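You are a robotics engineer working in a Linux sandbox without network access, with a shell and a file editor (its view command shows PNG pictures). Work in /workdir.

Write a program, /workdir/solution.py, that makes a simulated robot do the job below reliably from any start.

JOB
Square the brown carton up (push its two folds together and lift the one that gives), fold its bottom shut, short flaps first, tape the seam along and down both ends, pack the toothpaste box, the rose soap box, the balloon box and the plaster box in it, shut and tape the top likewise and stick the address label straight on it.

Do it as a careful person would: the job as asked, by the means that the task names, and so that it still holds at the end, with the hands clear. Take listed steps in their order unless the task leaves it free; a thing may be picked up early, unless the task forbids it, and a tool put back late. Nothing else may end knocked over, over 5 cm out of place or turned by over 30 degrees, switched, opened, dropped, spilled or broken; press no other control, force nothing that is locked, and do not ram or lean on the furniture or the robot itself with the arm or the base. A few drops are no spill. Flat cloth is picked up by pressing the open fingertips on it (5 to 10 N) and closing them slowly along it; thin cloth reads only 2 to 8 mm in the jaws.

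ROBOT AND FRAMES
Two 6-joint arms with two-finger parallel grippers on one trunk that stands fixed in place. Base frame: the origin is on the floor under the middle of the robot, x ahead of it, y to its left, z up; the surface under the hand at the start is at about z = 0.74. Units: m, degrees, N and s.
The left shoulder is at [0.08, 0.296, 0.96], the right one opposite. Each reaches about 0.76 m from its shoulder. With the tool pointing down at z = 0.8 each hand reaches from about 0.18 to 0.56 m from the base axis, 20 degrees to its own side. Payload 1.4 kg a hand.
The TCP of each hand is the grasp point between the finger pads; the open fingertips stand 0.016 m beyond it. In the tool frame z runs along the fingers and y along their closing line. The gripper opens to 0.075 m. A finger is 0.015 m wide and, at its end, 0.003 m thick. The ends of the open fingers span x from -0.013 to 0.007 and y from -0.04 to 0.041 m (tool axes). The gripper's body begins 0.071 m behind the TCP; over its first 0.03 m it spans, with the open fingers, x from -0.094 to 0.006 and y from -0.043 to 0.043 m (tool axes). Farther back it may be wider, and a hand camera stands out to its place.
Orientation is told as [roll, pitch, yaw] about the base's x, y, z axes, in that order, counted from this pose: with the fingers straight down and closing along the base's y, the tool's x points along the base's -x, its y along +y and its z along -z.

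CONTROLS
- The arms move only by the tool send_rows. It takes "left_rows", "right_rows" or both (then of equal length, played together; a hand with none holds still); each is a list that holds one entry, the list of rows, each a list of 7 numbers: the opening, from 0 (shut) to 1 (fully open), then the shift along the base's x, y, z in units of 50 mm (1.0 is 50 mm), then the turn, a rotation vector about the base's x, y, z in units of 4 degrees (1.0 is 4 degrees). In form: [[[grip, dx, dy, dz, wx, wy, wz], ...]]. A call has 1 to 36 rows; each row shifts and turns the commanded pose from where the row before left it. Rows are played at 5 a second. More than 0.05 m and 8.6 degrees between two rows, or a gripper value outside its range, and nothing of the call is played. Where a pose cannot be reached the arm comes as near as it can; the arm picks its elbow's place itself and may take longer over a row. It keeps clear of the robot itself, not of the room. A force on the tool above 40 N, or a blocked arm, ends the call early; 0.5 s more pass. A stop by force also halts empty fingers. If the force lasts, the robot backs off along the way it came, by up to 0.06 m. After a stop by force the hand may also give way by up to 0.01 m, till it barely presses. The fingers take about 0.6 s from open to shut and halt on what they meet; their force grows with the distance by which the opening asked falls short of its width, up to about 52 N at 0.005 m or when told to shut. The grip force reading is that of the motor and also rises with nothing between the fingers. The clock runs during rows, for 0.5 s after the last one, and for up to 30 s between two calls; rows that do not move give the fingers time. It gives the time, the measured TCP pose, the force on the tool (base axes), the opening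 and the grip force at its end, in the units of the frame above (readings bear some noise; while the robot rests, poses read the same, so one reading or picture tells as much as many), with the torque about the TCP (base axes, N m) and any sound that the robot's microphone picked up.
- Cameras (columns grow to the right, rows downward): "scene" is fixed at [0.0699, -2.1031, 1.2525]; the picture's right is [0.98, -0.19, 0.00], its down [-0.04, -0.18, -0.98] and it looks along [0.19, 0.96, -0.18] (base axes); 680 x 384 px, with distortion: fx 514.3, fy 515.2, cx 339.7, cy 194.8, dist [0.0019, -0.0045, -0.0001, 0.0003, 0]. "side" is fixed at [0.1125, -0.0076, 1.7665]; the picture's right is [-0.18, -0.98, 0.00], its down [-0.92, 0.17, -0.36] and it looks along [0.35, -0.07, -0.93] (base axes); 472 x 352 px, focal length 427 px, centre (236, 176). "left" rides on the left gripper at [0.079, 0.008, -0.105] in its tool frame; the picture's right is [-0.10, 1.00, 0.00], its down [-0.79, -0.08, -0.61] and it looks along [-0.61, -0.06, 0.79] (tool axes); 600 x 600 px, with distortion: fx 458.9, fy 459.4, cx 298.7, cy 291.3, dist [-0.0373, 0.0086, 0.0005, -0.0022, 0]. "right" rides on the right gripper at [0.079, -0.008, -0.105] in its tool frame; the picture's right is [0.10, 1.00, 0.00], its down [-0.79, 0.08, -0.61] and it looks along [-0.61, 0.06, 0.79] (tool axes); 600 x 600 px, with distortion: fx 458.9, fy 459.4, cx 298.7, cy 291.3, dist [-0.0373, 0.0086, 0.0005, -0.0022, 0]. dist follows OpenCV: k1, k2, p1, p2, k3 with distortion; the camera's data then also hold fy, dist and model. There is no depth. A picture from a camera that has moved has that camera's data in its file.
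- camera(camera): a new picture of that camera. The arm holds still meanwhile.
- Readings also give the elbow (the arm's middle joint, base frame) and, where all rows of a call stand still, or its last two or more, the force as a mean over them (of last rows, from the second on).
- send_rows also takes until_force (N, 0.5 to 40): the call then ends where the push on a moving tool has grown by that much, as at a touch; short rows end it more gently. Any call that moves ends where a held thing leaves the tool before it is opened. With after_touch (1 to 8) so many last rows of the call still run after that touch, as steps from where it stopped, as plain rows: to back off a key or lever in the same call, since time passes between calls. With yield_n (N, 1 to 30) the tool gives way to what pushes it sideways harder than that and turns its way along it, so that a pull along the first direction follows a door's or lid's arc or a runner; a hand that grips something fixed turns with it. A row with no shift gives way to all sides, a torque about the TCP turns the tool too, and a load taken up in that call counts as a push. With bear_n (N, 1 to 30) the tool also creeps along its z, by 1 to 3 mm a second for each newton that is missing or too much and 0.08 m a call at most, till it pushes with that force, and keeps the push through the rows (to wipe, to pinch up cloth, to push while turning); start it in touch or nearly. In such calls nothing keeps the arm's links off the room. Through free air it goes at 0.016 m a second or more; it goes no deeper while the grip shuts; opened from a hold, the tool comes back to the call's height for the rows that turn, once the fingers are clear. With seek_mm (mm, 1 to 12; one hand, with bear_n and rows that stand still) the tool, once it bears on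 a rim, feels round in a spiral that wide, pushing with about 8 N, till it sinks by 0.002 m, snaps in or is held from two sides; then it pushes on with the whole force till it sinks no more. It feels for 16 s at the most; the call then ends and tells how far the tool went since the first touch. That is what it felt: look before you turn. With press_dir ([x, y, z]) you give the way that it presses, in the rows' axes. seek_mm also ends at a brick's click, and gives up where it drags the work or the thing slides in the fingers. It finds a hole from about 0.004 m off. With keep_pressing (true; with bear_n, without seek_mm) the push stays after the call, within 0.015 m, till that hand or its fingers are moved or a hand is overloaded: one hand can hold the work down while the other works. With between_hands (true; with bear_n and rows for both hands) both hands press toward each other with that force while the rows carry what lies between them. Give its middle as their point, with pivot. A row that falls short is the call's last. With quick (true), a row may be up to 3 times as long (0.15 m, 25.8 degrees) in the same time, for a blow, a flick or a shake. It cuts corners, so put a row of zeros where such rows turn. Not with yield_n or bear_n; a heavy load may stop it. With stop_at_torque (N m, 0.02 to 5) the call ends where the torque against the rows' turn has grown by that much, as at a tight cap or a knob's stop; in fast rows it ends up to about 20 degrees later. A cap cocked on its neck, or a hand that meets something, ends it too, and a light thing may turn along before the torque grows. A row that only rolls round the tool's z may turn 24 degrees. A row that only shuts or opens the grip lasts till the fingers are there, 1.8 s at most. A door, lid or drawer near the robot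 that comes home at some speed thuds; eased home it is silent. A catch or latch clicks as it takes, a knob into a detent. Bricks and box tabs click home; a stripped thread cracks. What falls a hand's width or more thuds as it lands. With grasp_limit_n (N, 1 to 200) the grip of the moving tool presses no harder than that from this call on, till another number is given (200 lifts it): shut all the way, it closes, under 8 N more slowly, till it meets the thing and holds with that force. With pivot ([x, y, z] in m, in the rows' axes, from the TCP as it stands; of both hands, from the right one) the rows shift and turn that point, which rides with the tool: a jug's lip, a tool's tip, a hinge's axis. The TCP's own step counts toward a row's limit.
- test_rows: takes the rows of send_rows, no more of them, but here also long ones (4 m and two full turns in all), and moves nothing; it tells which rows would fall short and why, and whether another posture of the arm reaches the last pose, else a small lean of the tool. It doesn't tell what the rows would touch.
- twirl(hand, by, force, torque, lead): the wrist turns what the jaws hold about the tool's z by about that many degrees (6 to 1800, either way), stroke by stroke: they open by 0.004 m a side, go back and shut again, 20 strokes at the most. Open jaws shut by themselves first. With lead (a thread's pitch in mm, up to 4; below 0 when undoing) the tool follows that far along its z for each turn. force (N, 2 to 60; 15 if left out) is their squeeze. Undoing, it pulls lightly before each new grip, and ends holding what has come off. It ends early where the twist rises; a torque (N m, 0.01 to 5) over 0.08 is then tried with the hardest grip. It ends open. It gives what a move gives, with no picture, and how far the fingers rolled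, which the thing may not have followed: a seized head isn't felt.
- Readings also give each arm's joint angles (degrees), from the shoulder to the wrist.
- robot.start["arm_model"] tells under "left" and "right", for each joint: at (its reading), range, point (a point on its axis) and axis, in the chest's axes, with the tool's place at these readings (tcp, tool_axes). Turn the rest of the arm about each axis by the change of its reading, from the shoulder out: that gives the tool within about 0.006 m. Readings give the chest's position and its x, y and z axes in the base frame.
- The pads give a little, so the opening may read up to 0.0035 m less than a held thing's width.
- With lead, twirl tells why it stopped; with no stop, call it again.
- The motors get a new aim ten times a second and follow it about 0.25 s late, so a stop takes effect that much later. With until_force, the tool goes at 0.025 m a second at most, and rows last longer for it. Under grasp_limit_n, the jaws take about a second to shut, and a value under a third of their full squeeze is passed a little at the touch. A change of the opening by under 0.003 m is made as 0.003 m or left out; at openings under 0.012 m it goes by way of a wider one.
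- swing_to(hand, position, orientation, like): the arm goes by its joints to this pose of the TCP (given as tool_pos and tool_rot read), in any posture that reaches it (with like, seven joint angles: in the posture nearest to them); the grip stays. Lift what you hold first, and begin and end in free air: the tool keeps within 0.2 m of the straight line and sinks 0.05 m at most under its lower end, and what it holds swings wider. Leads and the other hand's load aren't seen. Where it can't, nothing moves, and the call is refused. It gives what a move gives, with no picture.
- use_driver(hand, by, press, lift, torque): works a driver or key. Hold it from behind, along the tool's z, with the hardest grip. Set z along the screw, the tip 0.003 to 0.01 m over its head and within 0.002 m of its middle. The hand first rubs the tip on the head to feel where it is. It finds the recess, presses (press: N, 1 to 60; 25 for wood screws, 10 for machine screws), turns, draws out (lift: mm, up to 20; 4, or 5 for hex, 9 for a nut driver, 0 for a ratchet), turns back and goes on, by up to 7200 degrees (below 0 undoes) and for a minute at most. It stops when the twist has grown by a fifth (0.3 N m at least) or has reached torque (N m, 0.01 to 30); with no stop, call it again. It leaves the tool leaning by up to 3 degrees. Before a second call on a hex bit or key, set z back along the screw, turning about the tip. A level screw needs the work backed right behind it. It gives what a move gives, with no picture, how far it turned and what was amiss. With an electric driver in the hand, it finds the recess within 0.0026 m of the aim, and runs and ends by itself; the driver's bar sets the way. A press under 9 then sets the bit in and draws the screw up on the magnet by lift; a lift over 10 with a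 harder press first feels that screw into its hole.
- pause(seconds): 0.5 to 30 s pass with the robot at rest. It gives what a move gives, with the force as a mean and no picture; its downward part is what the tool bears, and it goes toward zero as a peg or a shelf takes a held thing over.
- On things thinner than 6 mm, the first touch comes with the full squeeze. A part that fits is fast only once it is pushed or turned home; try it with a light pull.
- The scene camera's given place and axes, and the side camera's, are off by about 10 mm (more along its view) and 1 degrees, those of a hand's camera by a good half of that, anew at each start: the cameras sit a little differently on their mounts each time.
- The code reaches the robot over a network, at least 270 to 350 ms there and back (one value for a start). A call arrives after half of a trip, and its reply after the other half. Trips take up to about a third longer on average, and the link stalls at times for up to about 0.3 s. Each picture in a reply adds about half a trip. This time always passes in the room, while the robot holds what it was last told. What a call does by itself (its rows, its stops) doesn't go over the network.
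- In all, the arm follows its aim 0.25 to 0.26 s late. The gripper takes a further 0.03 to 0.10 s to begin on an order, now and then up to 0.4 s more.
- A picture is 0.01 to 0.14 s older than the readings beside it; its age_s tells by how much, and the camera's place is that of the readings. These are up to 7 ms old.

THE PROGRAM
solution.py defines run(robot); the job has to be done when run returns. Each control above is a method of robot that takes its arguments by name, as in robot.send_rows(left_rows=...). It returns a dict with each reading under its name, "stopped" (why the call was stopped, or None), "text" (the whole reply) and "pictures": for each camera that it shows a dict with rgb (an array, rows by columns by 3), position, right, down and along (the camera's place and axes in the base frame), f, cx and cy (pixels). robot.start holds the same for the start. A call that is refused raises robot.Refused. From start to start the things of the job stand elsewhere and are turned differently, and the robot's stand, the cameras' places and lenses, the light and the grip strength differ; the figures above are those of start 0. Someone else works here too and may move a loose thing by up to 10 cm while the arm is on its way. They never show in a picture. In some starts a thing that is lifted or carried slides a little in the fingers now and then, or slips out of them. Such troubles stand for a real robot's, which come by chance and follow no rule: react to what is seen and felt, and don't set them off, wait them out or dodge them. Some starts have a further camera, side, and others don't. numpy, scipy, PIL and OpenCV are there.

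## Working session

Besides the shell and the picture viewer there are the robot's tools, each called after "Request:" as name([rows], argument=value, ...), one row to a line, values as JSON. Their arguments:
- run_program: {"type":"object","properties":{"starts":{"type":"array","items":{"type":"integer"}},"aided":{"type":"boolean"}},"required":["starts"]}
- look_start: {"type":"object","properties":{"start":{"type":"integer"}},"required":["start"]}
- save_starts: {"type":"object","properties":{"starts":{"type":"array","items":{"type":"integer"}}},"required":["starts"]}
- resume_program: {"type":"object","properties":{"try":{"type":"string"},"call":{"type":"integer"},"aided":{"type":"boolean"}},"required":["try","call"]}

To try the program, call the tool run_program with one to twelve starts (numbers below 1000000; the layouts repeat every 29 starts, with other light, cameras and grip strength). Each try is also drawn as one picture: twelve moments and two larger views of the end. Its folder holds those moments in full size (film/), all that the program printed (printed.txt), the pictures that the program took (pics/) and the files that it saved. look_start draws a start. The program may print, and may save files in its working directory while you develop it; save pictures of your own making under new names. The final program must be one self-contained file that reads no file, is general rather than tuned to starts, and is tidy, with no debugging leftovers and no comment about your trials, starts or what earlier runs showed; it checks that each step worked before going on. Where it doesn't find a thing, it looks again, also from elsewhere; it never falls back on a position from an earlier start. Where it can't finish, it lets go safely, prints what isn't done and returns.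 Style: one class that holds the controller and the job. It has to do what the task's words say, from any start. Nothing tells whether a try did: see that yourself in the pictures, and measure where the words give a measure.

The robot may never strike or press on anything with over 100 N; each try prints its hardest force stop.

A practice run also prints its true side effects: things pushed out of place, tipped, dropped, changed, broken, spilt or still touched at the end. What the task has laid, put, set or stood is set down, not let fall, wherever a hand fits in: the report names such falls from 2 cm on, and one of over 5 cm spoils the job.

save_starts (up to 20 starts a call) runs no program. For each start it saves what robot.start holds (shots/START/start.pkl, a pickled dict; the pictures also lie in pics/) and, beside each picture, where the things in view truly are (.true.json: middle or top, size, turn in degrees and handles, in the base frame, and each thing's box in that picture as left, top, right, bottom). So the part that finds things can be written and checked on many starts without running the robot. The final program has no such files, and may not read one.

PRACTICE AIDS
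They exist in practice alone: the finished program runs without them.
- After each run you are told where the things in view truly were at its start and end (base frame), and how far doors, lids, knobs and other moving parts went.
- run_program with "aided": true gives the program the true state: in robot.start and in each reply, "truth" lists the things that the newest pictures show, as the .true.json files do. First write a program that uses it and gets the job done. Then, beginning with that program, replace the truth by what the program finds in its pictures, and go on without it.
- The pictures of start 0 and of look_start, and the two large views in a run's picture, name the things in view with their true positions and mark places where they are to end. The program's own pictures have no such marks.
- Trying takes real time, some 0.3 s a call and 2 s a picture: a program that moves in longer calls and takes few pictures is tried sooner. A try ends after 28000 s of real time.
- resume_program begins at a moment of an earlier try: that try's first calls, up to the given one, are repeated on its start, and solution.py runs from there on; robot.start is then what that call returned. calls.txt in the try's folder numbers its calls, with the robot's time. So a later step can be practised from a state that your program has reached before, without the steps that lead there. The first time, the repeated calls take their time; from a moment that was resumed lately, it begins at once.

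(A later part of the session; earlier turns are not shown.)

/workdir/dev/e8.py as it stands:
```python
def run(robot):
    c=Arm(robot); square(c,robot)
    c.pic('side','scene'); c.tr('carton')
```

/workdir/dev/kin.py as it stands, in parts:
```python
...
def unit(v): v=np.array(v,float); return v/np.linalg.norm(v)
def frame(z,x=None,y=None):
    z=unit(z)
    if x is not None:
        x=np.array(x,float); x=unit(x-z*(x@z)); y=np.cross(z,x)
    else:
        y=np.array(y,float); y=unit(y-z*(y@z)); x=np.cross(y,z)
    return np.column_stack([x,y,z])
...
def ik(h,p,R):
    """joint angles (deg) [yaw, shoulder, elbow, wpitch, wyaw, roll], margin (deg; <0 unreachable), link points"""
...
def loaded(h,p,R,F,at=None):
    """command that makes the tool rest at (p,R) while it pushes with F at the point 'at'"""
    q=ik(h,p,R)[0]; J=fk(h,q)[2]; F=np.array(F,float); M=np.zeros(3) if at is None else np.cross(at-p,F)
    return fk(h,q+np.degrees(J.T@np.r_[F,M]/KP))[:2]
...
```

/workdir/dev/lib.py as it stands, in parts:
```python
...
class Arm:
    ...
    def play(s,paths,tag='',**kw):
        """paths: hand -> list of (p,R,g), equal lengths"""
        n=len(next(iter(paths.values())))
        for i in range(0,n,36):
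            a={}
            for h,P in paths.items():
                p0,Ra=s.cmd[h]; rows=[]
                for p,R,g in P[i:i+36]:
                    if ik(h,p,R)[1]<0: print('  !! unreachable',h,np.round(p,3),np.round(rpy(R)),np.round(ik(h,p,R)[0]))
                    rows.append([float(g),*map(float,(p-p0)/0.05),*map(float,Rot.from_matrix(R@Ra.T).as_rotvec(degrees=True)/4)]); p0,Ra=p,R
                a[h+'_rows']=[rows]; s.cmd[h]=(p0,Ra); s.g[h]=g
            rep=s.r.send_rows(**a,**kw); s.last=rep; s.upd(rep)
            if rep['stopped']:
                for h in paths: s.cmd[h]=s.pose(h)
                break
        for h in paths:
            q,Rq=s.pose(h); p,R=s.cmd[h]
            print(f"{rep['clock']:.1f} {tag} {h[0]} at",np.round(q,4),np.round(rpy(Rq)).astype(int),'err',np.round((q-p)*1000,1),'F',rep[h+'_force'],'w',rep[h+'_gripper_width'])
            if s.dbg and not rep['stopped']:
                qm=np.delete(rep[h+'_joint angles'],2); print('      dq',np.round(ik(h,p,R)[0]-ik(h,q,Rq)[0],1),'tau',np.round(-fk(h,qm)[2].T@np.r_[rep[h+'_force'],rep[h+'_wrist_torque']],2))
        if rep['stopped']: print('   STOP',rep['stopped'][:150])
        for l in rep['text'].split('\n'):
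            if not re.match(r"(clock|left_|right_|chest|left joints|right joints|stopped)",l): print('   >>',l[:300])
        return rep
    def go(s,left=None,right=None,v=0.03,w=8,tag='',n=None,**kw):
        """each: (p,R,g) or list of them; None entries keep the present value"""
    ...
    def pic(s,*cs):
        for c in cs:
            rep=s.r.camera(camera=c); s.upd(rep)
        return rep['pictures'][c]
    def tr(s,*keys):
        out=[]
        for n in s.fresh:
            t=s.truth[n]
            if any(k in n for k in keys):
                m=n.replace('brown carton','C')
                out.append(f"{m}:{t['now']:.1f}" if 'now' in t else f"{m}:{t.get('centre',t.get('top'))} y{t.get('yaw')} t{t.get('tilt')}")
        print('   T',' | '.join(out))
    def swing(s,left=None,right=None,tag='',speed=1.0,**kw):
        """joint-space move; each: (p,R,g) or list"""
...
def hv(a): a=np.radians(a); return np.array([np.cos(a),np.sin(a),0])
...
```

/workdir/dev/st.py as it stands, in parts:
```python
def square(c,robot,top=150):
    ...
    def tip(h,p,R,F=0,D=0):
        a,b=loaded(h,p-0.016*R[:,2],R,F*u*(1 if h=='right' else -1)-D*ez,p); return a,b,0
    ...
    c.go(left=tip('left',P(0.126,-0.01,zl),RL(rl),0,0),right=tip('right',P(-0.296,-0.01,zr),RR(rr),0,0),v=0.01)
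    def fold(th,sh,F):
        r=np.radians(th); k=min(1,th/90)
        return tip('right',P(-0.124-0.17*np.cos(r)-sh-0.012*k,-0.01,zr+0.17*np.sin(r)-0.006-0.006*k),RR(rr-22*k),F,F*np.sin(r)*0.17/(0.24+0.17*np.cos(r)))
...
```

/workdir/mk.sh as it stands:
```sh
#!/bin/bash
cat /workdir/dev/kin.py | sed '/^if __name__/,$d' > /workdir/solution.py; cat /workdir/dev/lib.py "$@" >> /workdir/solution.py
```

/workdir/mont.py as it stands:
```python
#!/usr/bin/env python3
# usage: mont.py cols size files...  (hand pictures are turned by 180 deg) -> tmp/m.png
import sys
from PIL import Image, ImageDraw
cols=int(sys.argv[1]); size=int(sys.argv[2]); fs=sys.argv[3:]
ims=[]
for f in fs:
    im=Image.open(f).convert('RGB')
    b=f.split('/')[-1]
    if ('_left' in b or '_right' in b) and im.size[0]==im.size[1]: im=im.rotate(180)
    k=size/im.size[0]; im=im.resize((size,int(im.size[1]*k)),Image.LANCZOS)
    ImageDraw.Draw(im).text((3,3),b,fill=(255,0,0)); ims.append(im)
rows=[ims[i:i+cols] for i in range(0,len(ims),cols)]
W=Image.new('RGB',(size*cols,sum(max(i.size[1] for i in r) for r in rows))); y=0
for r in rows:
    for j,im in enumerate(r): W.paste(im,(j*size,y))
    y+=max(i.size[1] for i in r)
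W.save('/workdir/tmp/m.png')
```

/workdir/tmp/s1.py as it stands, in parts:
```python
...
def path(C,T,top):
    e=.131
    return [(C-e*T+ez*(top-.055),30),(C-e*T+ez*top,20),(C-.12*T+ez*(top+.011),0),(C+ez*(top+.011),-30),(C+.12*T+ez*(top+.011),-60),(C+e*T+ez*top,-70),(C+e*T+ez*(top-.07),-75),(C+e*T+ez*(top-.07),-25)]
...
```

```bash
cd /workdir && cut -c1-150 runs/014_start3/printed.txt | sed -n 9,48p; ./mont.py 3 600 runs/014_start3/pics/0[1-9]*_side.png
```

```text
0.00117799144120867 -0.0021615411140030183
11.6  l at [0.4349 0.1292 0.7557] [-20 -14   5] err [-1.   2.9 -0. ] F [0.7, 2.2, 2.7] w 0.0
11.6  r at [ 0.4358 -0.3059  0.7531] [  1 -15   0] err [-0.1 -4.4 -0.2] F [0.9, -2.1, 4.8] w 0.0
13.3 F8 l at [0.4313 0.1194 0.7566] [-21 -13   4] err [-2.2 14.9 -4.9] F [-1.7, 7.4, 1.5] w 0.0
13.3 F8 r at [ 0.4349 -0.2948  0.7535] [  3 -15   0] err [  0.1 -21.6  -1.8] F [-0.2, -8.2, 2.1] w 0.0
14.9 F18 l at [0.4311 0.1174 0.7573] [-22 -14   5] err [ -1.8  40.2 -19. ] F [0.1, 16.3, 1.5] w 0.0
14.9 F18 r at [ 0.4351 -0.291   0.7534] [  4 -15   0] err [  3.1 -48.7  -8.2] F [1.2, -17.6, 3.6] w 0.0
16.2 th6 l at [0.4311 0.1179 0.7572] [-22 -13   5] err [ -2.5  41.7 -20.3] F [-1.3, 16.4, 1.4] w 0.0
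16.2 th6 r at [ 0.4353 -0.2903  0.7633] [  3 -15   1] err [  3.2 -47.7  -8.3] F [0.2, -18.4, -0.7] w 0.0
   T C inside:[0.405, -0.002, 0.828] y-90.0 tNone | C right wall:5.3
17.4 th12 l at [0.4311 0.1191 0.7568] [-22 -13   4] err [ -2.8  37.7 -17.5] F [-1.1, 15.8, 4.4] w 0.0
17.4 th12 r at [ 0.4365 -0.2877  0.7806] [  2 -15   2] err [  3.3 -41.6  -5.5] F [-0.6, -14.3, 0.7] w 0.0
   T C inside:[0.406, -0.002, 0.828] y-90.0 tNone | C right wall:11.2
18.8 th20 l at [0.4313 0.1203 0.7563] [-21 -13   4] err [ -3.   30.8 -13.4] F [-3.3, 12.4, 2.0] w 0.0
18.8 th20 r at [ 0.4367 -0.2829  0.8025] [ -1 -15   2] err [  2.  -33.7  -3. ] F [0.1, -11.8, 1.2] w 0.0
   T C inside:[0.406, -0.001, 0.828] y-90.0 tNone | C right wall:18.8
20.2 th30 l at [0.4313 0.1215 0.7562] [-21 -14   4] err [-3.1 20.9 -7.7] F [-0.5, 9.3, 1.5] w 0.0
20.2 th30 r at [ 0.4365 -0.2734  0.8288] [ -4 -15   2] err [  0.4 -23.8  -0.6] F [0.6, -9.5, 2.7] w 0.0
   T C inside:[0.406, -0.002, 0.828] y-90.0 tNone | C right wall:28.3
22.1 th45 l at [0.4317 0.1222 0.7563] [-21 -13   5] err [-2.5 13.1 -3.7] F [-0.3, 5.8, 2.7] w 0.0
22.1 th45 r at [ 0.4364 -0.2523  0.8621] [ -9 -15   3] err [ -0.7 -19.6  -0.1] F [0.7, -5.8, 2.3] w 0.0
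   T C inside:[0.406, -0.002, 0.829] y-90.0 tNone | C right wall:42.0
23.9 th60 l at [0.4319 0.1233 0.7563] [-21 -13   5] err [-2.   8.4 -1.2] F [1.0, 3.6, 1.2] w 0.0
23.9 th60 r at [ 0.4364 -0.2205  0.8913] [-14 -15   4] err [ -1.  -16.1   3.6] F [-1.8, -6.0, 3.7] w 0.0
   T C inside:[0.406, -0.003, 0.829] y-90.0 tNone | C right wall:57.0
25.5 th72 l at [0.4318 0.1237 0.7559] [-21 -13   5] err [-2.   5.9 -0.4] F [-1.4, 2.7, 1.8] w 0.0
25.5 th72 r at [ 0.4369 -0.195   0.9066] [-18 -14   5] err [ -0.4 -19.3   5.6] F [-1.1, -4.7, 5.3] w 0.0
   T C inside:[0.406, -0.003, 0.829] y-90.0 tNone | C right wall:67.2
26.9  l at [0.4325 0.124  0.7645] [-20 -13   5] err [-3.7  8.6 -5.5] F [-0.2, 2.6, -2.1] w 0.0
   T C inside:[0.406, -0.005, 0.833] y-90.0 tNone | C right wall:69.0
29.1 th75 l at [0.4336 0.0824 0.7661] [-20 -14   5] err [-2.8 14.6 -4.1] F [-1.1, 4.9, -1.1] w 0.0
29.1 th75 r at [ 0.4351 -0.233   0.9073] [-19 -14   5] err [-1.3 -9.8  2.9] F [2.1, -2.0, 4.8] w 0.0
   T C inside:[0.407, -0.046, 0.834] y-91.0 tNone | C right wall:70.1
31.2 th85 l at [0.431  0.0366 0.7607] [-30 -12   7] err [-5.  15.5 -8.8] F [-1.6, 4.5, -0.7] w 0.0
31.2 th85 r at [ 0.437  -0.2558  0.9152] [-21 -14   6] err [  0.6 -11.1   6.8] F [1.4, -2.8, 5.7] w 0.0
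   T C inside:[0.406, -0.093, 0.832] y-90.0 tNone | C right wall:77.5
33.2 th108 l at [0.4328 0.0244 0.7546] [-38 -10  11] err [0. 0. 0.] F [0.6, 0.2, 1.2] w 0.0
33.2 th108 r at [ 0.4374 -0.2537  0.921 ] [-28 -14   8] err [0. 0. 0.] F [0.9, -0.4, 0.9] w 0.0
   STOP stopped in row 6 (left hand): the force on the tool passed its limit at 40 N (the readings are from after the stop); the commanded pose is now
   >> stops so far: 1, the hardest at 40 N
```

View /workdir/tmp/m.png

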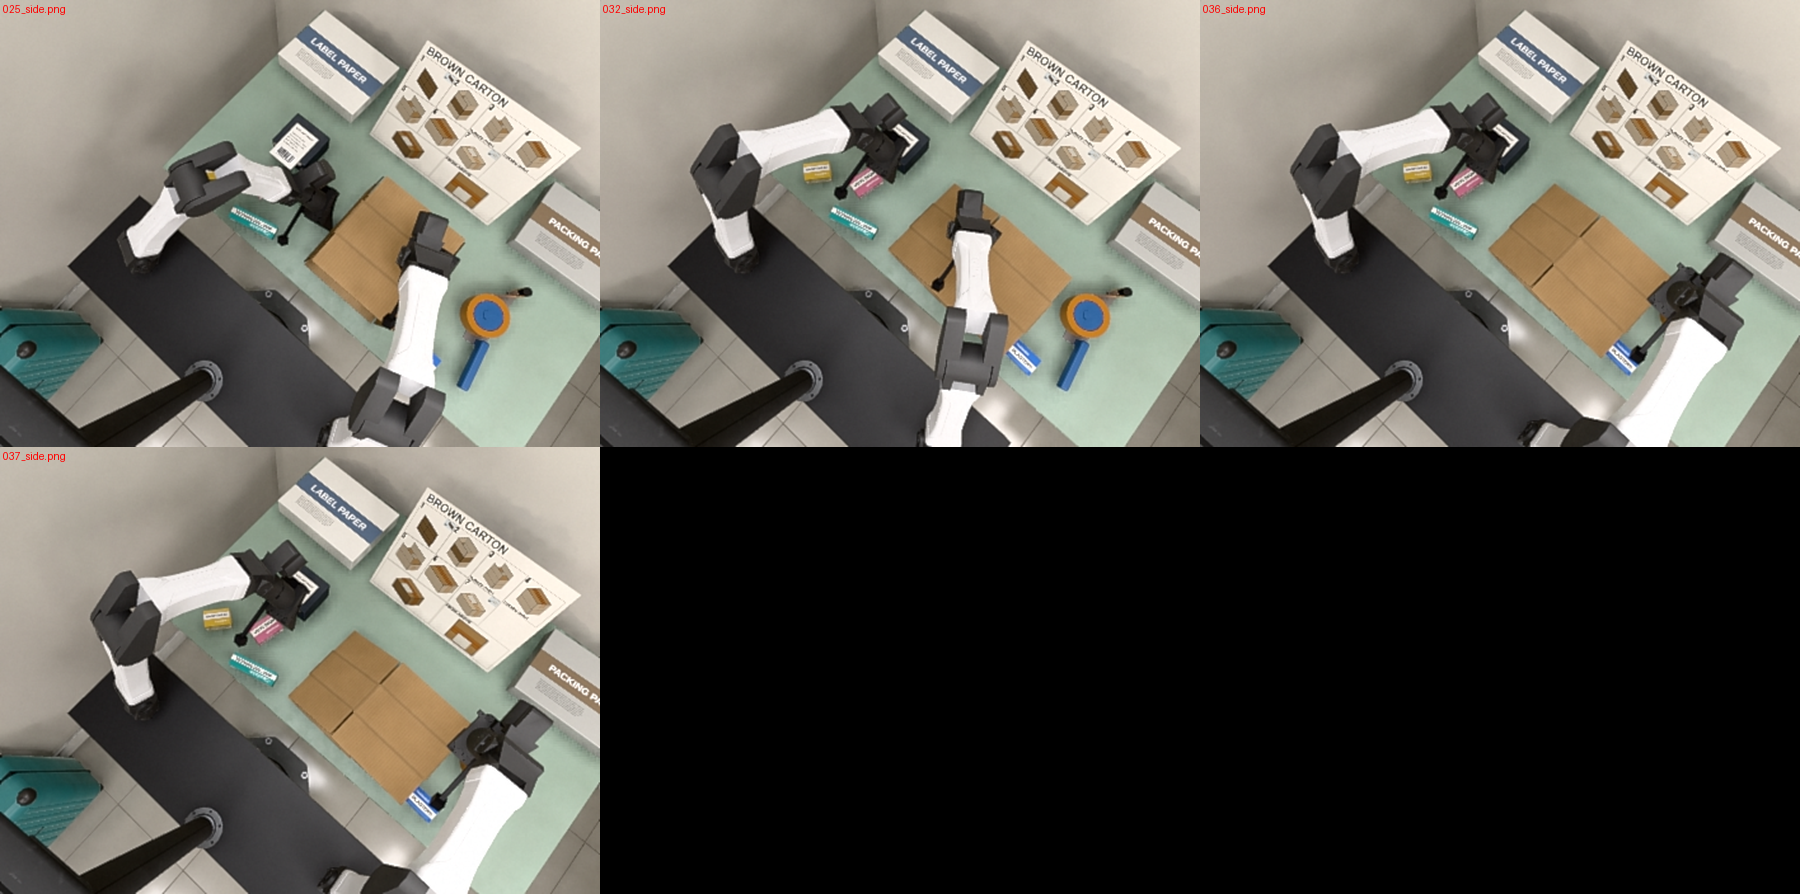

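```bash
cd /workdir && python3 - <<'E'
s=open('dev/st.py').read()
a=s.index("    def fold(th,sh,F):"); 
s=s[:a]+'''    def fold(th,sh,F,D=0):
        r=np.radians(th); a=np.interp(th,[0,85,108],[12,18,42]); d=np.interp(th,[0,45,108,150],[.008,.015,.015,.004])
        return tip('right',P(-0.123-0.17*np.cos(r)-.0035*np.sin(r)-sh-d*np.sin(np.radians(a)),-0.01,zr+.002+0.17*np.sin(r)-d*np.cos(np.radians(a))),RR(14-a),F,D)
    for F in (8,18):
        c.go(left=tip('left',P(0.123,-0.01,zl),RL(rl),F,4),right=tip('right',P(-0.293,-0.01,zr),RR(rr),F,0),v=0.008,w=3,tag=f'F{F}')
    for th,F in ((6,18),(12,16),(20,13),(30,9),(45,6),(60,4),(72,3)):
        c.go(left=tip('left',P(0.123,-0.01,zl),RL(rl),F,3),right=fold(th,0,F,F*np.sin(np.radians(th))*.4),v=0.008,w=3,tag=f'th{th}'); c.tr('right wall','inside')
    lean=lambda th,sh,roll: tip('left',P(0.126-sh-.03/np.tan(np.radians(th)),-0.01,zl+.03),RL(roll),2)
    c.go(left=lean(72,0,rl),v=.005); c.tr('right wall','inside')
    for th,sh,roll in ((75,.05,22),(85,.1,32),(95,.13,40),(108,.14,48)):
        c.go(left=lean(th,sh,roll),right=fold(th,sh,2,1),v=0.008,w=3,tag=f'th{th}'); c.tr('right wall','inside')
    c.pic('side')
    c.go(left=[tip('left',P(0.05,-0.01,zl+0.07),RL(48)),tip('left',P(0.16,-0.01,0.15),RL(20))]); c.tr('right wall','inside')
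    for th in (120,135,145,top):
        c.go(right=fold(th,sh,0,2),v=0.008,w=3,tag=f'th{th}'); c.tr('right wall','inside')
    c.pic('side')
    c.go(right=[fold(th,sh,0) for th in (140,120,100,80)],v=0.01); c.tr('right wall','inside')
    c.go(right=tip('right',P(-0.3,-0.01,0.23),RR(0))); c.pic('side'); c.tr('right wall','inside')
'''
open('dev/st.py','w').write(s.replace('top=150','top=154'))
s=open('dev/lib.py').read()
s=s.replace("if not re.match(r\"(clock|","if not re.match(r\"(stops so|clock|")
open('dev/lib.py','w').write(s)
E
sed -i "s/c.pic('side','scene'); c.tr('carton')/pass/" dev/e8.py; ./mk.sh dev/st.py dev/e8.py
```

```text
(no output)
```

Request:
run_program(starts=[3], aided=true)

```text
start 3: the program ran to its end; ended at 54 s after 30 calls; force stops 0; side effects: none; picture: runs/015_start3/film.png
truly, at the start (base frame, m): toothpaste box middle [0.31, 0.191, 0.756], turned 104.0 degrees; brown carton inside top [0.405, -0.005, 0.828], turned -90.0 degrees; rose soap box middle [0.419, 0.245, 0.755], turned 168.0 degrees; balloon box middle [0.351, 0.367, 0.758], turned 138.0 degrees; plaster box middle [0.335, -0.37, 0.753], turned -93.0 degrees; address label middle [0.535, 0.24, 0.815], turned -90.0 degrees; blue tape gun middle [0.484, -0.441, 0.769], turned 10.0 degrees; brown carton right bottom flap middle [0.36, -0.21, 0.745], turned to -0.0 degrees (shut 90.0, open 0.0); brown carton back bottom flap middle [0.356, -0.175, 0.752], turned to 0.0 degrees (shut 90.0, open 0.0); brown carton right wall middle [0.45, -0.21, 0.745], turned to 2.0 degrees (shut 90.0, open 0.0); brown carton back wall middle [0.45, -0.175, 0.752], turned to 178.0 degrees (shut 90.0, open 0.0); brown carton right top flap middle [0.54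, -0.21, 0.745], turned to -0.0 degrees (shut 90.0, open 0.0); brown carton back top flap middle [0.544, -0.175, 0.752], turned to 0.0 degrees (shut 90.0, open 0.0)
truly, at the end (base frame, m): brown carton middle [0.45, -0.112, 0.742], turned -91.0 degrees; toothpaste box middle [0.31, 0.191, 0.756], turned 104.0 degrees; rose soap box middle [0.419, 0.245, 0.755], turned 168.0 degrees; balloon box middle [0.351, 0.367, 0.758], turned 138.0 degrees; plaster box middle [0.335, -0.37, 0.753], turned -93.0 degrees; address label middle [0.535, 0.24, 0.815], turned -90.0 degrees; brown carton left wall middle [0.453, 0.007, 0.829], turned to 88.2 degrees (shut 90.0, open 0.0); brown carton right wall middle [0.447, -0.237, 0.829], turned to 88.2 degrees (shut 90.0, open 0.0); brown carton left bottom flap middle [0.363, 0.009, 0.829], turned to 0.1 degrees (shut 90.0, open 0.0); brown carton right bottom flap middle [0.357, -0.235, 0.828], turned to 0.0 degrees (shut 90.0, open 0.0); label feeder middle [0.561, 0.24, 0.777], turned -90.0 degrees; brown carton back wall middle [0.45, -0.117, 0.915], turned to 91.8 degrees (shut 90.0, open 0.0); brown carton right top flap middle [0.537, -0.239, 0.828], turned to 0.0 degrees (shut 90.0, open 0.0); brown carton left top flap middle [0.543, 0.005, 0.829], turned to -0.0 degrees (shut 90.0, open 0.0); brown carton back bottom flap middle [0.356, -0.115, 0.915], turned to 0.0 degrees (shut 90.0, open 0.0); brown carton back top flap middle [0.544, -0.12, 0.915], turned to 0.0 degrees (shut 90.0, open 0.0)
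truly, parts that move: brown carton right bottom flap turns from 90 (shut) to 0 (open) degrees: -0 at the start, -0 to -0 on the way, 0 at the end; brown carton back bottom flap turns from 90 (shut) to 0 (open) degrees: 0 at the start, 0 to 0 on the way, 0 at the end; brown carton right wall turns from 90 (shut) to 0 (open) degrees: 2 at the start, 2 to 135 on the way, 88.2 at the end; brown carton back wall turns from 90 (shut) to 0 (open) degrees: 178 at the start, 45 to 178 on the way, 91.8 at the end; brown carton right top flap turns from 90 (shut) to 0 (open) degrees: -0 at the start, -0 to -0 on the way, 0 at the end; brown carton back top flap turns from 90 (shut) to 0 (open) degrees: 0 at the start, 0 to 0 on the way, 0 at the end; brown carton left wall turns from 90 (shut) to 0 (open) degrees: 2 at the start, 2 to 135 on the way, 88.2 at the end; brown carton left bottom flap turns from 90 (shut) to 0 (open) degrees: 0 at the start, 0 to 0.1 on the way, 0.1 at the end
1, 0.829] y-90.0 tNone | C right wall:66.0
27.8  l at [0.4327 0.1253 0.7801] [-18 -13   5] err [-3.5 14.7 -7.9] F [-0.4, 4.8, -1.5] w 0.0
   T C inside:[0.406, -0.008, 0.84] y-90.0 tNone | C right wall:71.6
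29.9 th75 l at [0.4332 0.0811 0.7829] [-19 -14   5] err [-3.2 18.3 -5.3] F [-1.4, 8.1, 0.7] w 0.0
29.9 th75 r at [ 0.4371 -0.235   0.9059] [ -5 -15   1] err [  1.1 -12.7   1.3] F [1.4, -2.7, 5.9] w 0.0
   T C inside:[0.408, -0.053, 0.842] y-90.0 tNone | C right wall:73.5
31.9 th85 l at [0.4319 0.0384 0.7777] [-29 -13   7] err [-4.1 16.9 -9.8] F [-2.0, 5.9, -1.0] w 0.0
31.9 th85 r at [ 0.4394 -0.2542  0.9138] [ -6 -16   2] err [  3.5 -10.9   4.1] F [1.3, -3.1, 5.1] w 0.0
   T C inside:[0.408, -0.096, 0.84] y-89.0 tNone | C right wall:81.7
33.5 th95 l at [0.435  0.0068 0.7813] [-40 -12   9] err [-0.6  7.4 -5. ] F [0.5, 2.2, -1.4] w 0.0
33.5 th95 r at [ 0.4376 -0.2477  0.9115] [-14 -15   4] err [ 1.1 -4.7  2.2] F [-0.9, -2.5, 1.3] w 0.0
   T C inside:[0.409, -0.132, 0.843] y-90.0 tNone | C right wall:98.3
35.4 th108 l at [0.4347 0.0037 0.7796] [-48 -10  11] err [-0.6  4.7 -4.9] F [-0.1, -0.3, -1.6] w 0.0
35.4 th108 r at [ 0.4373 -0.2184  0.9046] [-28 -14   7] err [ 0.3 -4.   3.7] F [-0.4, -1.9, 1.1] w 0.0
   T C inside:[0.408, -0.137, 0.843] y-90.0 tNone | C right wall:112.0
38.4  l at [0.4355 0.1607 0.903 ] [-21 -14   5] err [-0.4  0.4 -1.5] F [0.7, 0.3, -1.0] w 0.0
   T C inside:[0.407, -0.121, 0.828] y-90.0 tNone | C right wall:103.7
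40.1 th120 r at [ 0.4351 -0.1863  0.891 ] [-28 -13   7] err [-0.5 -1.9  1.2] F [-0.9, -2.4, 0.8] w 0.0
   T C inside:[0.406, -0.118, 0.828] y-91.0 tNone | C right wall:115.7
42.1 th135 r at [ 0.4343 -0.1493  0.8673] [-28 -13   7] err [-1.3 -3.3  1.7] F [-1.7, -2.6, 0.5] w 0.0
   T C inside:[0.406, -0.114, 0.828] y-91.0 tNone | C right wall:130.1
43.7 th145 r at [ 0.4335 -0.1411  0.855 ] [-32 -12   9] err [ -2.1 -16.4  10.1] F [-1.1, -4.1, 7.0] w 0.0
   T C inside:[0.406, -0.114, 0.828] y-91.0 tNone | C right wall:135.0
45.4 th154 r at [ 0.4343 -0.1415  0.8542] [-38 -11  12] err [ -1.3 -31.7  31.4] F [-0.6, -2.5, 29.5] w 0.0
   T C inside:[0.406, -0.114, 0.828] y-91.0 tNone | C right wall:135.0
51.7  r at [ 0.4334 -0.3041  0.9078] [ -4 -15   1] err [-2.5  0.4 -0.6] F [1.7, -0.5, -0.3] w 0.0
   T C inside:[0.405, -0.111, 0.828] y-91.0 tNone | C right wall:88.2
53.2  r at [ 0.4342 -0.3049  0.9848] [  0 -15   0] err [-1.7  0.1 -0.7] F [-0.6, 0.9, -0.4] w 0.0
   T C inside:[0.405, -0.111, 0.828] y-91.0 tNone | C right wall:88.2
```

```bash
cd /workdir
tail -3 runs/015_start3/calls.txt; sed -i 's/top=154/top=141/; s/for th in (120,135,145,top)/for th in (120,132,top)/; s/for th in (140,120,100,80)/for th in (120,100,80)/' dev/st.py
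cat >> dev/st.py <<'E'
SG={'left':1,'right':-1}
def squeeze(h,C,u,th,be,gap,F=0,lift=0):
    """hand pose with the open tips on the end wall; C = point between the hands"""
    f=np.cross(u,ez); t=np.radians(th); b=np.radians(be); e=f*np.cos(t)-ez*np.sin(t); out=u*SG[h]
    z=e*np.cos(b)-out*np.sin(b); R=frame(z,x=-e*np.sin(b)-out*np.cos(b)); p=C+out*(.1235+gap)+.005*R[:,0]*-1
    return (*loaded(h,p-0.016*z,R,-out*F+ez*lift,p),.72)
def both(f): return {h:f(h) for h in SG}
def turn(c,C0,u0,C1,u1,half0,off=(.025,.03)):
    """quarter turn: the near face comes up. C0, C1: wall centre before and after"""
    f0=np.cross(u0,ez); f1=np.cross(u1,ez)
    A=C0-f0*off[0]+ez*off[1]; B=C1+ez*off[0]+f1*off[1]; up=max(A[2],B[2])+.045
    def way(th,be,F=7):
        out=[]
        for k in np.linspace(0,1,7):
            p=A+(B-A)*k; p[2]=up+.03*np.sin(np.pi*k); out.append((p,unit(u0+(u1-u0)*k),th+90*k))
        return [(A,u0,th)]+out+[(B,u1,th+90)]
    m,th,be=max((min(ik(h,*squeeze(h,p,u,t,be,g,F)[:2])[1] for h in SG for p,u,t in way(th,be) for g,F in ((0,7),(.03,0)))-.1*be,th,be) for th in range(5,41,5) for be in (30,40,50))
    print('turn',m+.1*be,th,be); W=way(th,be)
    c.swing(**both(lambda h: squeeze(h,A+.08*ez,u0,th,be,.04)))
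    c.go(**both(lambda h: squeeze(h,A,u0,th,be,.025)))
    c.go(**both(lambda h: [squeeze(h,A,u0,th,be,0),squeeze(h,A,u0,th,be,0,7)]),v=.008); c.tr('right wall','left wall')
    c.go(**both(lambda h: [squeeze(h,p,u,t,be,0,7,.5) for p,u,t in W[1:-1]]),v=.015,w=5); c.pic('side'); c.tr('right wall','left wall','inside')
    c.go(**both(lambda h: squeeze(h,B-.002*ez,u1,th+90,be,0,7)),v=.008); c.tr('right wall','left wall','inside')
    c.go(**both(lambda h: [squeeze(h,B,u1,th+90,be,0),squeeze(h,B,u1,th+90,be,.02)]),v=.008)
    c.go(**both(lambda h: squeeze(h,B+.08*ez,u1,th+65,be,.06))); c.pic('side'); c.tr('carton')
E
cat > dev/e9.py <<'E'
def run(robot):
    c=Arm(robot); c.pic('side')
    a,b=[np.array(c.truth['brown carton %s wall'%h]['centre']) for h in SG]
    turn(c,(a+b)/2,unit((a-b)*[1,1,0]),np.array([.42,-.09,.875]),hv(90),0)
    c.pic('scene','left','right')
E
./mk.sh dev/st.py dev/e9.py
```

```text
28 51.7 s send_rows
29 53.2 s send_rows
30 53.5 s camera
```

Request:
resume_program(try="015_start3", call=30, aided=true)

```text
start 3: the program ran to its end; ended at 77 s after 13 calls; force stops 0; side effects: none; picture: runs/016_start3/film.png
truly, at the start (base frame, m): toothpaste box middle [0.31, 0.191, 0.756], turned 104.0 degrees; brown carton inside top [0.405, -0.005, 0.828], turned -90.0 degrees; rose soap box middle [0.419, 0.245, 0.755], turned 168.0 degrees; balloon box middle [0.351, 0.367, 0.758], turned 138.0 degrees; plaster box middle [0.335, -0.37, 0.753], turned -93.0 degrees; address label middle [0.535, 0.24, 0.815], turned -90.0 degrees; blue tape gun middle [0.484, -0.441, 0.769], turned 10.0 degrees; brown carton right bottom flap middle [0.36, -0.21, 0.745], turned to -0.0 degrees (shut 90.0, open 0.0); brown carton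 back bottom flap middle [0.356, -0.175, 0.752], turned to 0.0 degrees (shut 90.0, open 0.0); brown carton right wall middle [0.45, -0.21, 0.745], turned to 2.0 degrees (shut 90.0, open 0.0); brown carton back wall middle [0.45, -0.175, 0.752], turned to 178.0 degrees (shut 90.0, open 0.0); brown carton right top flap middle [0.54, -0.21, 0.745], turned to -0.0 degrees (shut 90.0, open 0.0); brown carton back top flap middle [0.544, -0.175, 0.752], turned to 0.0 degrees (shut 90.0, open 0.0)
truly, at the end (base frame, m): toothpaste box middle [0.31, 0.191, 0.756], turned 104.0 degrees; brown carton inside top [0.378, -0.076, 0.828], turned -80.0 degrees; rose soap box middle [0.419, 0.245, 0.755], turned 168.0 degrees; balloon box middle [0.351, 0.367, 0.758], turned 138.0 degrees; plaster box middle [0.335, -0.37, 0.753], turned -93.0 degrees; address label middle [0.535, 0.24, 0.815], turned -90.0 degrees; brown carton back wall middle [0.439, -0.168, 0.882], turned to 126.5 degrees (shut 90.0, open 0.0); brown carton back bottom flap middle [0.347, -0.183, 0.882], turned to 0.2 degrees (shut 90.0, open 0.0); brown carton right wall middle [0.451, -0.238, 0.811], turned to 53.5 degrees (shut 90.0, open 0.0); brown carton right bottom flap middle [0.363, -0.253, 0.811], turned to 0.0 degrees (shut 90.0, open 0.0); brown carton back top flap middle [0.532, -0.152, 0.882], turned to 0.2 degrees (shut 90.0, open 0.0); brown carton right top flap middle [0.54, -0.222, 0.811], turned to -0.0 degrees (shut 90.0, open 0.0); brown carton left top flap middle [0.499, 0.017, 0.813], turned to 0.0 degrees (shut 90.0, open 0.0); brown carton left wall middle [0.41, 0.002, 0.813], turned to 53.5 degrees (shut 90.0, open 0.0); brown carton left bottom flap middle [0.322, -0.013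, 0.813], turned to 0.0 degrees (shut 90.0, open 0.0); blue tape gun middle [0.484, -0.441, 0.769], turned 10.0 degrees
truly, parts that move: brown carton right bottom flap turns from 90 (shut) to 0 (open) degrees: -0 at the start, -0 to -0 on the way, 0 at the end; brown carton back bottom flap turns from 90 (shut) to 0 (open) degrees: 0 at the start, 0 to 0.2 on the way, 0.2 at the end; brown carton right wall turns from 90 (shut) to 0 (open) degrees: 2 at the start, 2 to 135 on the way, 53.5 at the end; brown carton back wall turns from 90 (shut) to 0 (open) degrees: 178 at the start, 45 to 178 on the way, 126.5 at the end; brown carton right top flap turns from 90 (shut) to 0 (open) degrees: -0 at the start, -0 to -0 on the way, -0 at the end; brown carton back top flap turns from 90 (shut) to 0 (open) degrees: 0 at the start, 0 to 0.2 on the way, 0.2 at the end; brown carton left wall turns from 90 (shut) to 0 (open) degrees: 2 at the start, 2 to 135 on the way, 53.5 at the end; brown carton left bottom flap turns from 90 (shut) to 0 (open) degrees: 0 at the start, 0 to 0.1 on the way, 0 at the end
-84.   8.  39.] [ 18.  49. 141. -92.  56.  93.]
60.0  l at [0.4243 0.051  0.8725] [-83   7  39] err [ 1.6  1.3 12.4] F [0.3, 0.3, -1.4] w 0.0537
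60.0  r at [ 0.4121 -0.277   0.8624] [ 84   7 -42] err [-2.5  1.2  2.3] F [-1.4, -0.3, 1.7] w 0.0546
   >> left hand out of reach, approached as far as the arm can: row 3 (row 3: joint 4 at its end (1 is at the shoulder); short by 0.01 m and 0.0 degrees)
  !! unreachable left [0.423 0.043 0.86 ] [-84.   8.  39.] [ 19.  49. 141. -92.  57.  94.]
  !! unreachable left [0.422 0.037 0.86 ] [-84.   8.  39.] [ 20.  49. 140. -92.  58.  94.]
  !! unreachable left [0.422 0.031 0.86 ] [-84.   8.  39.] [ 21.  49. 140. -91.  59.  94.]
  !! unreachable left [0.422 0.025 0.86 ] [-84.   8.  39.] [ 22.  49. 139. -91.  60.  94.]
  !! unreachable left [0.417 0.021 0.861] [-84.   8.  37.] [ 22.  49. 139. -91.  59.  94.]
  !! unreachable left [0.412 0.018 0.862] [-84.   8.  36.] [ 22.  49. 139. -91.  57.  94.]
62.1  l at [0.4188 0.024  0.8736] [-83   7  37] err [ 6.3  5.8 11.3] F [0.7, 4.0, 1.2] w 0.0537
62.1  r at [ 0.411  -0.2507  0.8611] [ 84   8 -41] err [ 4.  -4.2 -0.8] F [1.2, -3.2, 2.0] w 0.0546
   T C left wall:89.5 | C right wall:89.5
  !! unreachable left [0.412 0.018 0.877] [-84.   8.  36.] [ 22.  45. 140. -88.  57.  94.]
68.9  l at [0.4505 0.0434 0.9715] [ 16  52 100] err [ 0.6  2.  10.8] F [1.6, 0.0, -0.2] w 0.0537
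68.9  r at [ 0.4524 -0.2232  0.9607] [ -16   52 -103] err [ 0.5 -1.8  0.6] F [-2.5, 0.3, 0.1] w 0.0546
   T C inside:[0.387, -0.093, 0.828] y-82.0 tNone | C right wall:80.8 | C left wall:80.8
71.6  l at [0.4492 0.042  0.9245] [ 16  52 100] err [-0.8  0.2 12.1] F [1.6, -0.3, 0.8] w 0.0537
71.6  r at [ 0.4561 -0.2186  0.9372] [ -17   57 -106] err [ 4.5  3.2 25.5] F [-3.4, -3.1, 15.3] w 0.0541
   T C inside:[0.389, -0.092, 0.83] y-82.0 tNone | C left wall:76.9 | C right wall:76.9
73.5  l at [0.451  0.0706 0.9153] [ 16  49 102] err [-0.1  1.6  8.9] F [0.0, 0.2, 0.1] w 0.0537
73.5  r at [ 0.4531 -0.2486  0.9142] [ -15   51 -102] err [2.  0.4 7.8] F [-1.4, 0.8, 0.8] w 0.0543
75.1  l at [0.4478 0.111  0.9963] [-22  48  73] err [-0.5  2.  10.1] F [1.4, 0.6, 0.9] w 0.0537
75.1  r at [ 0.4484 -0.2931  0.9839] [ 23  47 -73] err [ 0.1 -4.1 -2.3] F [-0.1, 0.3, -0.7] w 0.0546
   T C inside:[0.378, -0.076, 0.828] y-80.0 tNone | C back wall:126.5 | C back bottom flap:0.2 | C right wall:53.5 | C right bottom flap:0.0 | C back top flap:0.2 | C right top flap:-0.0 | C left top flap:0.0 | C left wall:53.5 | C left bottom flap:0.0
```

```bash
cd /workdir && head -8 runs/016_start3/printed.txt | cut -c1-200; cat > tmp/s4.py <<'E'
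import sys; sys.path.insert(0,'dev')
from kin import *
exec(open('dev/lib.py').read()); exec(open('dev/st.py').read())
for be in (30,45,60,70):
  for x,y,z in ((.40,-.11,.86),(.425,-.11,.86),(.45,-.11,.86),(.45,-.05,.86),(.5,-.05,.86),(.42,-.09,.9),(.45,-.09,.9),(.5,-.05,.9),(.45,-.09,.96),(.45,-.09,.82)):
    r=[]
    for h in SG:
        ok=[t for t in range(-20,160,2) if min(ik(h,*squeeze(h,np.array([x,y,z]),hv(90),t,be,g)[:2])[1] for g in (0,.02))>1]; r.append((ok[0],ok[-1]) if ok else None)
    print(be,x,y,z,r)
E
python3 tmp/s4.py
```

```text
turn -4.289424694634889 10 50
58.6  l at [0.424  0.066  0.9399] [-83   7  39] err [ 0.9  1.3 -0.2] F [1.5, -0.9, -2.0] w 0.0537
58.6  r at [ 0.4153 -0.2957  0.9407] [ 83   7 -42] err [ 1.  -2.6  0.6] F [2.1, -0.8, -0.8] w 0.0546
  !! unreachable left [0.423 0.05  0.86 ] [-84.   8.  39.] [ 18.  49. 141. -92.  56.  93.]
60.0  l at [0.4243 0.051  0.8725] [-83   7  39] err [ 1.6  1.3 12.4] F [0.3, 0.3, -1.4] w 0.0537
60.0  r at [ 0.4121 -0.277   0.8624] [ 84   7 -42] err [-2.5  1.2  2.3] F [-1.4, -0.3, 1.7] w 0.0546
   >> left hand out of reach, approached as far as the arm can: row 3 (row 3: joint 4 at its end (1 is at the shoulder); short by 0.01 m and 0.0 degrees)
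  !! unreachable left [0.423 0.043 0.86 ] [-84.   8.  39.] [ 19.  49. 141. -92.  57.  94.]
30 0.4 -0.11 0.86 [(20, 128), (18, 116)]
30 0.425 -0.11 0.86 [(16, 124), (16, 112)]
30 0.45 -0.11 0.86 [(14, 118), (14, 110)]
30 0.45 -0.05 0.86 [(16, 118), (16, 114)]
30 0.5 -0.05 0.86 [(10, 108), (10, 106)]
30 0.42 -0.09 0.9 [(12, 120), (12, 110)]
30 0.45 -0.09 0.9 [(10, 114), (10, 106)]
30 0.5 -0.05 0.9 [(6, 104), (6, 100)]
30 0.45 -0.09 0.96 [(0, 106), (2, 96)]
30 0.45 -0.09 0.82 [(20, 122), (20, 114)]
45 0.4 -0.11 0.86 [(20, 140), (12, 116)]
45 0.425 -0.11 0.86 [(16, 134), (10, 112)]
45 0.45 -0.11 0.86 [(14, 130), (8, 108)]
45 0.45 -0.05 0.86 [(14, 126), (12, 116)]
45 0.5 -0.05 0.86 [(8, 116), (6, 106)]
45 0.42 -0.09 0.9 [(12, 130), (8, 110)]
45 0.45 -0.09 0.9 [(8, 124), (6, 106)]
45 0.5 -0.05 0.9 [(2, 112), (2, 102)]
45 0.45 -0.09 0.96 [(-2, 116), (0, 96)]
45 0.45 -0.09 0.82 [(18, 132), (12, 116)]
60 0.4 -0.11 0.86 [(18, 154), (4, 114)]
60 0.425 -0.11 0.86 [(14, 148), (4, 110)]
60 0.45 -0.11 0.86 [(8, 144), (2, 104)]
60 0.45 -0.05 0.86 [(10, 134), (6, 118)]
60 0.5 -0.05 0.86 [(0, 124), (0, 106)]
60 0.42 -0.09 0.9 [(8, 142), (4, 108)]
60 0.45 -0.09 0.9 [(2, 136), (2, 102)]
60 0.5 -0.05 0.9 [(-4, 120), (-2, 102)]
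60 0.45 -0.09 0.96 [(-8, 130), (-2, 92)]
60 0.45 -0.09 0.82 [(14, 144), (6, 114)]
70 0.4 -0.11 0.86 [(16, 56), (10, 106)]
70 0.425 -0.11 0.86 [(10, 60), (10, 100)]
70 0.45 -0.11 0.86 [(2, 62), (10, 92)]
70 0.45 -0.05 0.86 [(4, 142), (2, 114)]
70 0.5 -0.05 0.86 [(-6, 132), (-2, 102)]
70 0.42 -0.09 0.9 [(4, 70), (10, 100)]
70 0.45 -0.09 0.9 [(-4, 76), (8, 94)]
70 0.5 -0.05 0.9 [(-10, 128), (-4, 98)]
70 0.45 -0.09 0.96 [(-14, 76), (8, 80)]
70 0.45 -0.09 0.82 [(10, 154), (8, 106)]
```

```bash
cd /workdir && python3 - <<'E'
s=open('dev/st.py').read()
a=s.index("def turn(")
s=s[:a]+'''def turn(c,C0,u0,C1,u1,far,low,off=(.02,.025),F=13):
    """quarter turn: the near face comes up. C0, C1: wall centre before and after; far, low: extent of the carton"""
    f0=np.cross(u0,ez); f1=np.cross(u1,ez)
    def way(th,b0,b1):
        out=[]
        for k,lift in [(0,0),(0,.015)]+[(k,.02) for k in (.1,.2,.35,.5,.65,.8,.9)]+[(1,.008),(1,0)]:
            u=unit(u0+(u1-u0)*k); f=np.cross(u,ez); co,si=np.cos(k*np.pi/2),np.sin(k*np.pi/2)
            p=C0+(C1-C0)*k; p[2]=.74+far*si+low*co+lift
            out.append((p-off[0]*(f*co-ez*si)+off[1]*(ez*co+f*si),u,th+90*k,b0+(b1-b0)*k))
        return out
    m,th,b0,b1=max((min(ik(h,*squeeze(h,*w,g,f)[:2])[1] for h in SG for w,g,f in [(w,0,F) for w in W]+[(W[0],.025,0),(W[-1],.02,0)])-.05*(b0+b1),th,b0,b1) for th in range(8,33,4) for b0 in (35,50) for b1 in (35,50) for W in [way(th,b0,b1)])
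    print('turn',m+.05*(b0+b1),th,b0,b1); W=way(th,b0,b1)
    c.swing(**both(lambda h: squeeze(h,W[0][0]+.08*ez,*W[0][1:],.04)))
    c.go(**both(lambda h: squeeze(h,*W[0],.025)))
    c.go(**both(lambda h: [squeeze(h,*W[0],0),squeeze(h,*W[0],0,F)]),v=.008); c.tr('right wall','left wall')
    c.go(**both(lambda h: [squeeze(h,*w,0,F,.5) for w in W[1:6]]),v=.015,w=5); c.pic('side'); c.tr('right wall','left wall','inside')
    c.go(**both(lambda h: [squeeze(h,*w,0,F,.5) for w in W[6:-1]]),v=.015,w=5); c.pic('side'); c.tr('right wall','left wall','inside')
    c.go(**both(lambda h: squeeze(h,*W[-1],0,F)),v=.004); c.tr('right wall','left wall','inside')
    c.go(**both(lambda h: [squeeze(h,*W[-1],0),squeeze(h,*W[-1],.02)]),v=.008)
    c.go(**both(lambda h: squeeze(h,W[-1][0]+.08*ez,u1,th+65,b1,.06))); c.pic('side'); c.tr('carton')
'''
open('dev/st.py','w').write(s)
E
sed -i 's/hv(90),0)/hv(90),.135,.089)/' dev/e9.py; ./mk.sh dev/st.py dev/e9.py
```

```text
(no output)
```

Request:
resume_program(try="015_start3", call=30, aided=true)

```text
start 3: the program ran to its end; ended at 77 s after 15 calls; force stops 0; side effects: none; picture: runs/017_start3/film.png
truly, at the start (base frame, m): toothpaste box middle [0.31, 0.191, 0.756], turned 104.0 degrees; brown carton inside top [0.405, -0.005, 0.828], turned -90.0 degrees; rose soap box middle [0.419, 0.245, 0.755], turned 168.0 degrees; balloon box middle [0.351, 0.367, 0.758], turned 138.0 degrees; plaster box middle [0.335, -0.37, 0.753], turned -93.0 degrees; address label middle [0.535, 0.24, 0.815], turned -90.0 degrees; blue tape gun middle [0.484, -0.441, 0.769], turned 10.0 degrees; brown carton right bottom flap middle [0.36, -0.21, 0.745], turned to -0.0 degrees (shut 90.0, open 0.0); brown carton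 back bottom flap middle [0.356, -0.175, 0.752], turned to 0.0 degrees (shut 90.0, open 0.0); brown carton right wall middle [0.45, -0.21, 0.745], turned to 2.0 degrees (shut 90.0, open 0.0); brown carton back wall middle [0.45, -0.175, 0.752], turned to 178.0 degrees (shut 90.0, open 0.0); brown carton right top flap middle [0.54, -0.21, 0.745], turned to -0.0 degrees (shut 90.0, open 0.0); brown carton back top flap middle [0.544, -0.175, 0.752], turned to 0.0 degrees (shut 90.0, open 0.0)
truly, at the end (base frame, m): toothpaste box middle [0.31, 0.191, 0.756], turned 104.0 degrees; brown carton inside top [0.379, -0.056, 0.828], turned -94.0 degrees; rose soap box middle [0.419, 0.245, 0.755], turned 168.0 degrees; balloon box middle [0.351, 0.367, 0.758], turned 138.0 degrees; plaster box middle [0.335, -0.37, 0.753], turned -93.0 degrees; address label middle [0.535, 0.24, 0.815], turned -90.0 degrees; brown carton back wall middle [0.416, -0.166, 0.877], turned to 129.2 degrees (shut 90.0, open 0.0); brown carton back top flap middle [0.51, -0.172, 0.876], turned to 1.6 degrees (shut 90.0, open 0.0); brown carton right wall middle [0.411, -0.234, 0.808], turned to 50.8 degrees (shut 90.0, open 0.0); brown carton right top flap middle [0.501, -0.239, 0.808], turned to -0.0 degrees (shut 90.0, open 0.0); brown carton left wall middle [0.428, 0.009, 0.811], turned to 50.8 degrees (shut 90.0, open 0.0); brown carton back bottom flap middle [0.322, -0.16, 0.877], turned to 0.1 degrees (shut 90.0, open 0.0); brown carton left top flap middle [0.517, 0.003, 0.811], turned to 0.0 degrees (shut 90.0, open 0.0); brown carton right bottom flap middle [0.322, -0.228, 0.808], turned to 0.0 degrees (shut 90.0, open 0.0); brown carton left bottom flap middle [0.338, 0.015,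 0.811], turned to 0.0 degrees (shut 90.0, open 0.0); blue tape gun middle [0.484, -0.441, 0.769], turned 10.0 degrees
truly, parts that move: brown carton right bottom flap turns from 90 (shut) to 0 (open) degrees: -0 at the start, -0 to -0 on the way, 0 at the end; brown carton back bottom flap turns from 90 (shut) to 0 (open) degrees: 0 at the start, 0 to 0.1 on the way, 0.1 at the end; brown carton right wall turns from 90 (shut) to 0 (open) degrees: 2 at the start, 2 to 89.7 on the way, 50.8 at the end; brown carton back wall turns from 90 (shut) to 0 (open) degrees: 178 at the start, 90.3 to 178 on the way, 129.2 at the end; brown carton right top flap turns from 90 (shut) to 0 (open) degrees: -0 at the start, -0 to -0 on the way, -0 at the end; brown carton back top flap turns from 90 (shut) to 0 (open) degrees: 0 at the start, 0 to 3 on the way, 1.6 at the end; brown carton left wall turns from 90 (shut) to 0 (open) degrees: 88.2 at the start, 50.8 to 89.7 on the way, 50.8 at the end; brown carton left bottom flap turns from 90 (shut) to 0 (open) degrees: 0.1 at the start, 0 to 0.1 on the way, 0 at the end
turn 3.2188343977028495 16 50 35
58.5  l at [0.4297 0.0661 0.9357] [-79  12  40] err [ 1.5  1.5 -0.1] F [0.6, -0.7, 0.0] w 0.0537
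58.5  r at [ 0.4197 -0.2934  0.9362] [ 80  12 -43] err [ 0.3 -0.1  0.4] F [1.4, -1.4, 0.1] w 0.0546
59.9  l at [0.4282 0.0487 0.8581] [-79  12  40] err [ 0.4 -0.9  2.3] F [-0.5, 1.0, 1.0] w 0.0537
59.9  r at [ 0.4171 -0.2767  0.8585] [ 80  12 -43] err [-2.7  1.6  2.7] F [-1.1, -0.4, 1.5] w 0.0546
62.1  l at [0.4216 0.0213 0.8594] [-80  11  38] err [12.   8.7 -2.1] F [1.4, 10.1, -0.7] w 0.0537
62.1  r at [ 0.4158 -0.2504  0.8577] [ 81  12 -41] err [10.1 -9.3 -3.3] F [1.1, -8.8, 1.5] w 0.0543
   T C left wall:89.7 | C right wall:89.7
65.6  l at [0.4251 0.0185 0.9771] [-42  40  57] err [0.1 0.2 0.7] F [-1.3, 0.2, -1.1] w 0.0537
65.6  r at [ 0.4237 -0.2253  0.9725] [ 40  42 -62] err [-0.2 -1.3 -1.1] F [-0.1, -0.7, -0.2] w 0.0546
   T C right wall:82.2 | C left wall:82.2
69.0  l at [0.4478 0.0228 0.9404] [ 20  43 101] err [-1.6 -2.3  7.4] F [2.7, 2.3, 5.4] w 0.0535
69.0  r at [ 0.4543 -0.2056  0.9428] [ -21   43 -104] err [ 3.8  0.2 10.9] F [-2.2, -3.7, 7.8] w 0.0543
   T C left wall:83.5 | C right wall:83.5
71.0  l at [0.4466 0.0234 0.9296] [ 20  43 100] err [-2.9 -2.3  5.7] F [0.3, 0.6, 0.9] w 0.0537
71.0  r at [ 0.4545 -0.2026  0.9382] [ -22   44 -105] err [ 4.   3.7 15.4] F [-0.4, -1.5, 9.1] w 0.0543
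   T C left wall:77.1 | C right wall:77.1
73.2  l at [0.4467 0.066  0.9051] [ 19  34 101] err [-1.1 -0.8  0.3] F [1.1, 0.2, 0.7] w 0.0537
73.2  r at [ 0.4474 -0.246   0.9095] [ -19   35 -101] err [-0.4  0.8  4.7] F [2.2, -1.7, 1.9] w 0.0543
74.8  l at [0.4407 0.1067 0.9851] [-10  35  84] err [-2.7 -0.1 -0. ] F [2.0, 0.1, 0.6] w 0.0537
74.8  r at [ 0.4439 -0.2855  0.9824] [ 11  34 -84] err [ 0.5  1.3 -2.7] F [0.4, -0.4, -1.0] w 0.0546
   T C:[0.423, -0.059, 0.742] y-94.0 t0 | C back wall:129.2 | C back top flap:1.6 | C right wall:50.8 | C right top flap:-0.0 | C left wall:50.8 | C back bottom flap:0.1 | C left top flap:0.0 | C right bottom flap:0.0 | C left bottom flap:0.0
```

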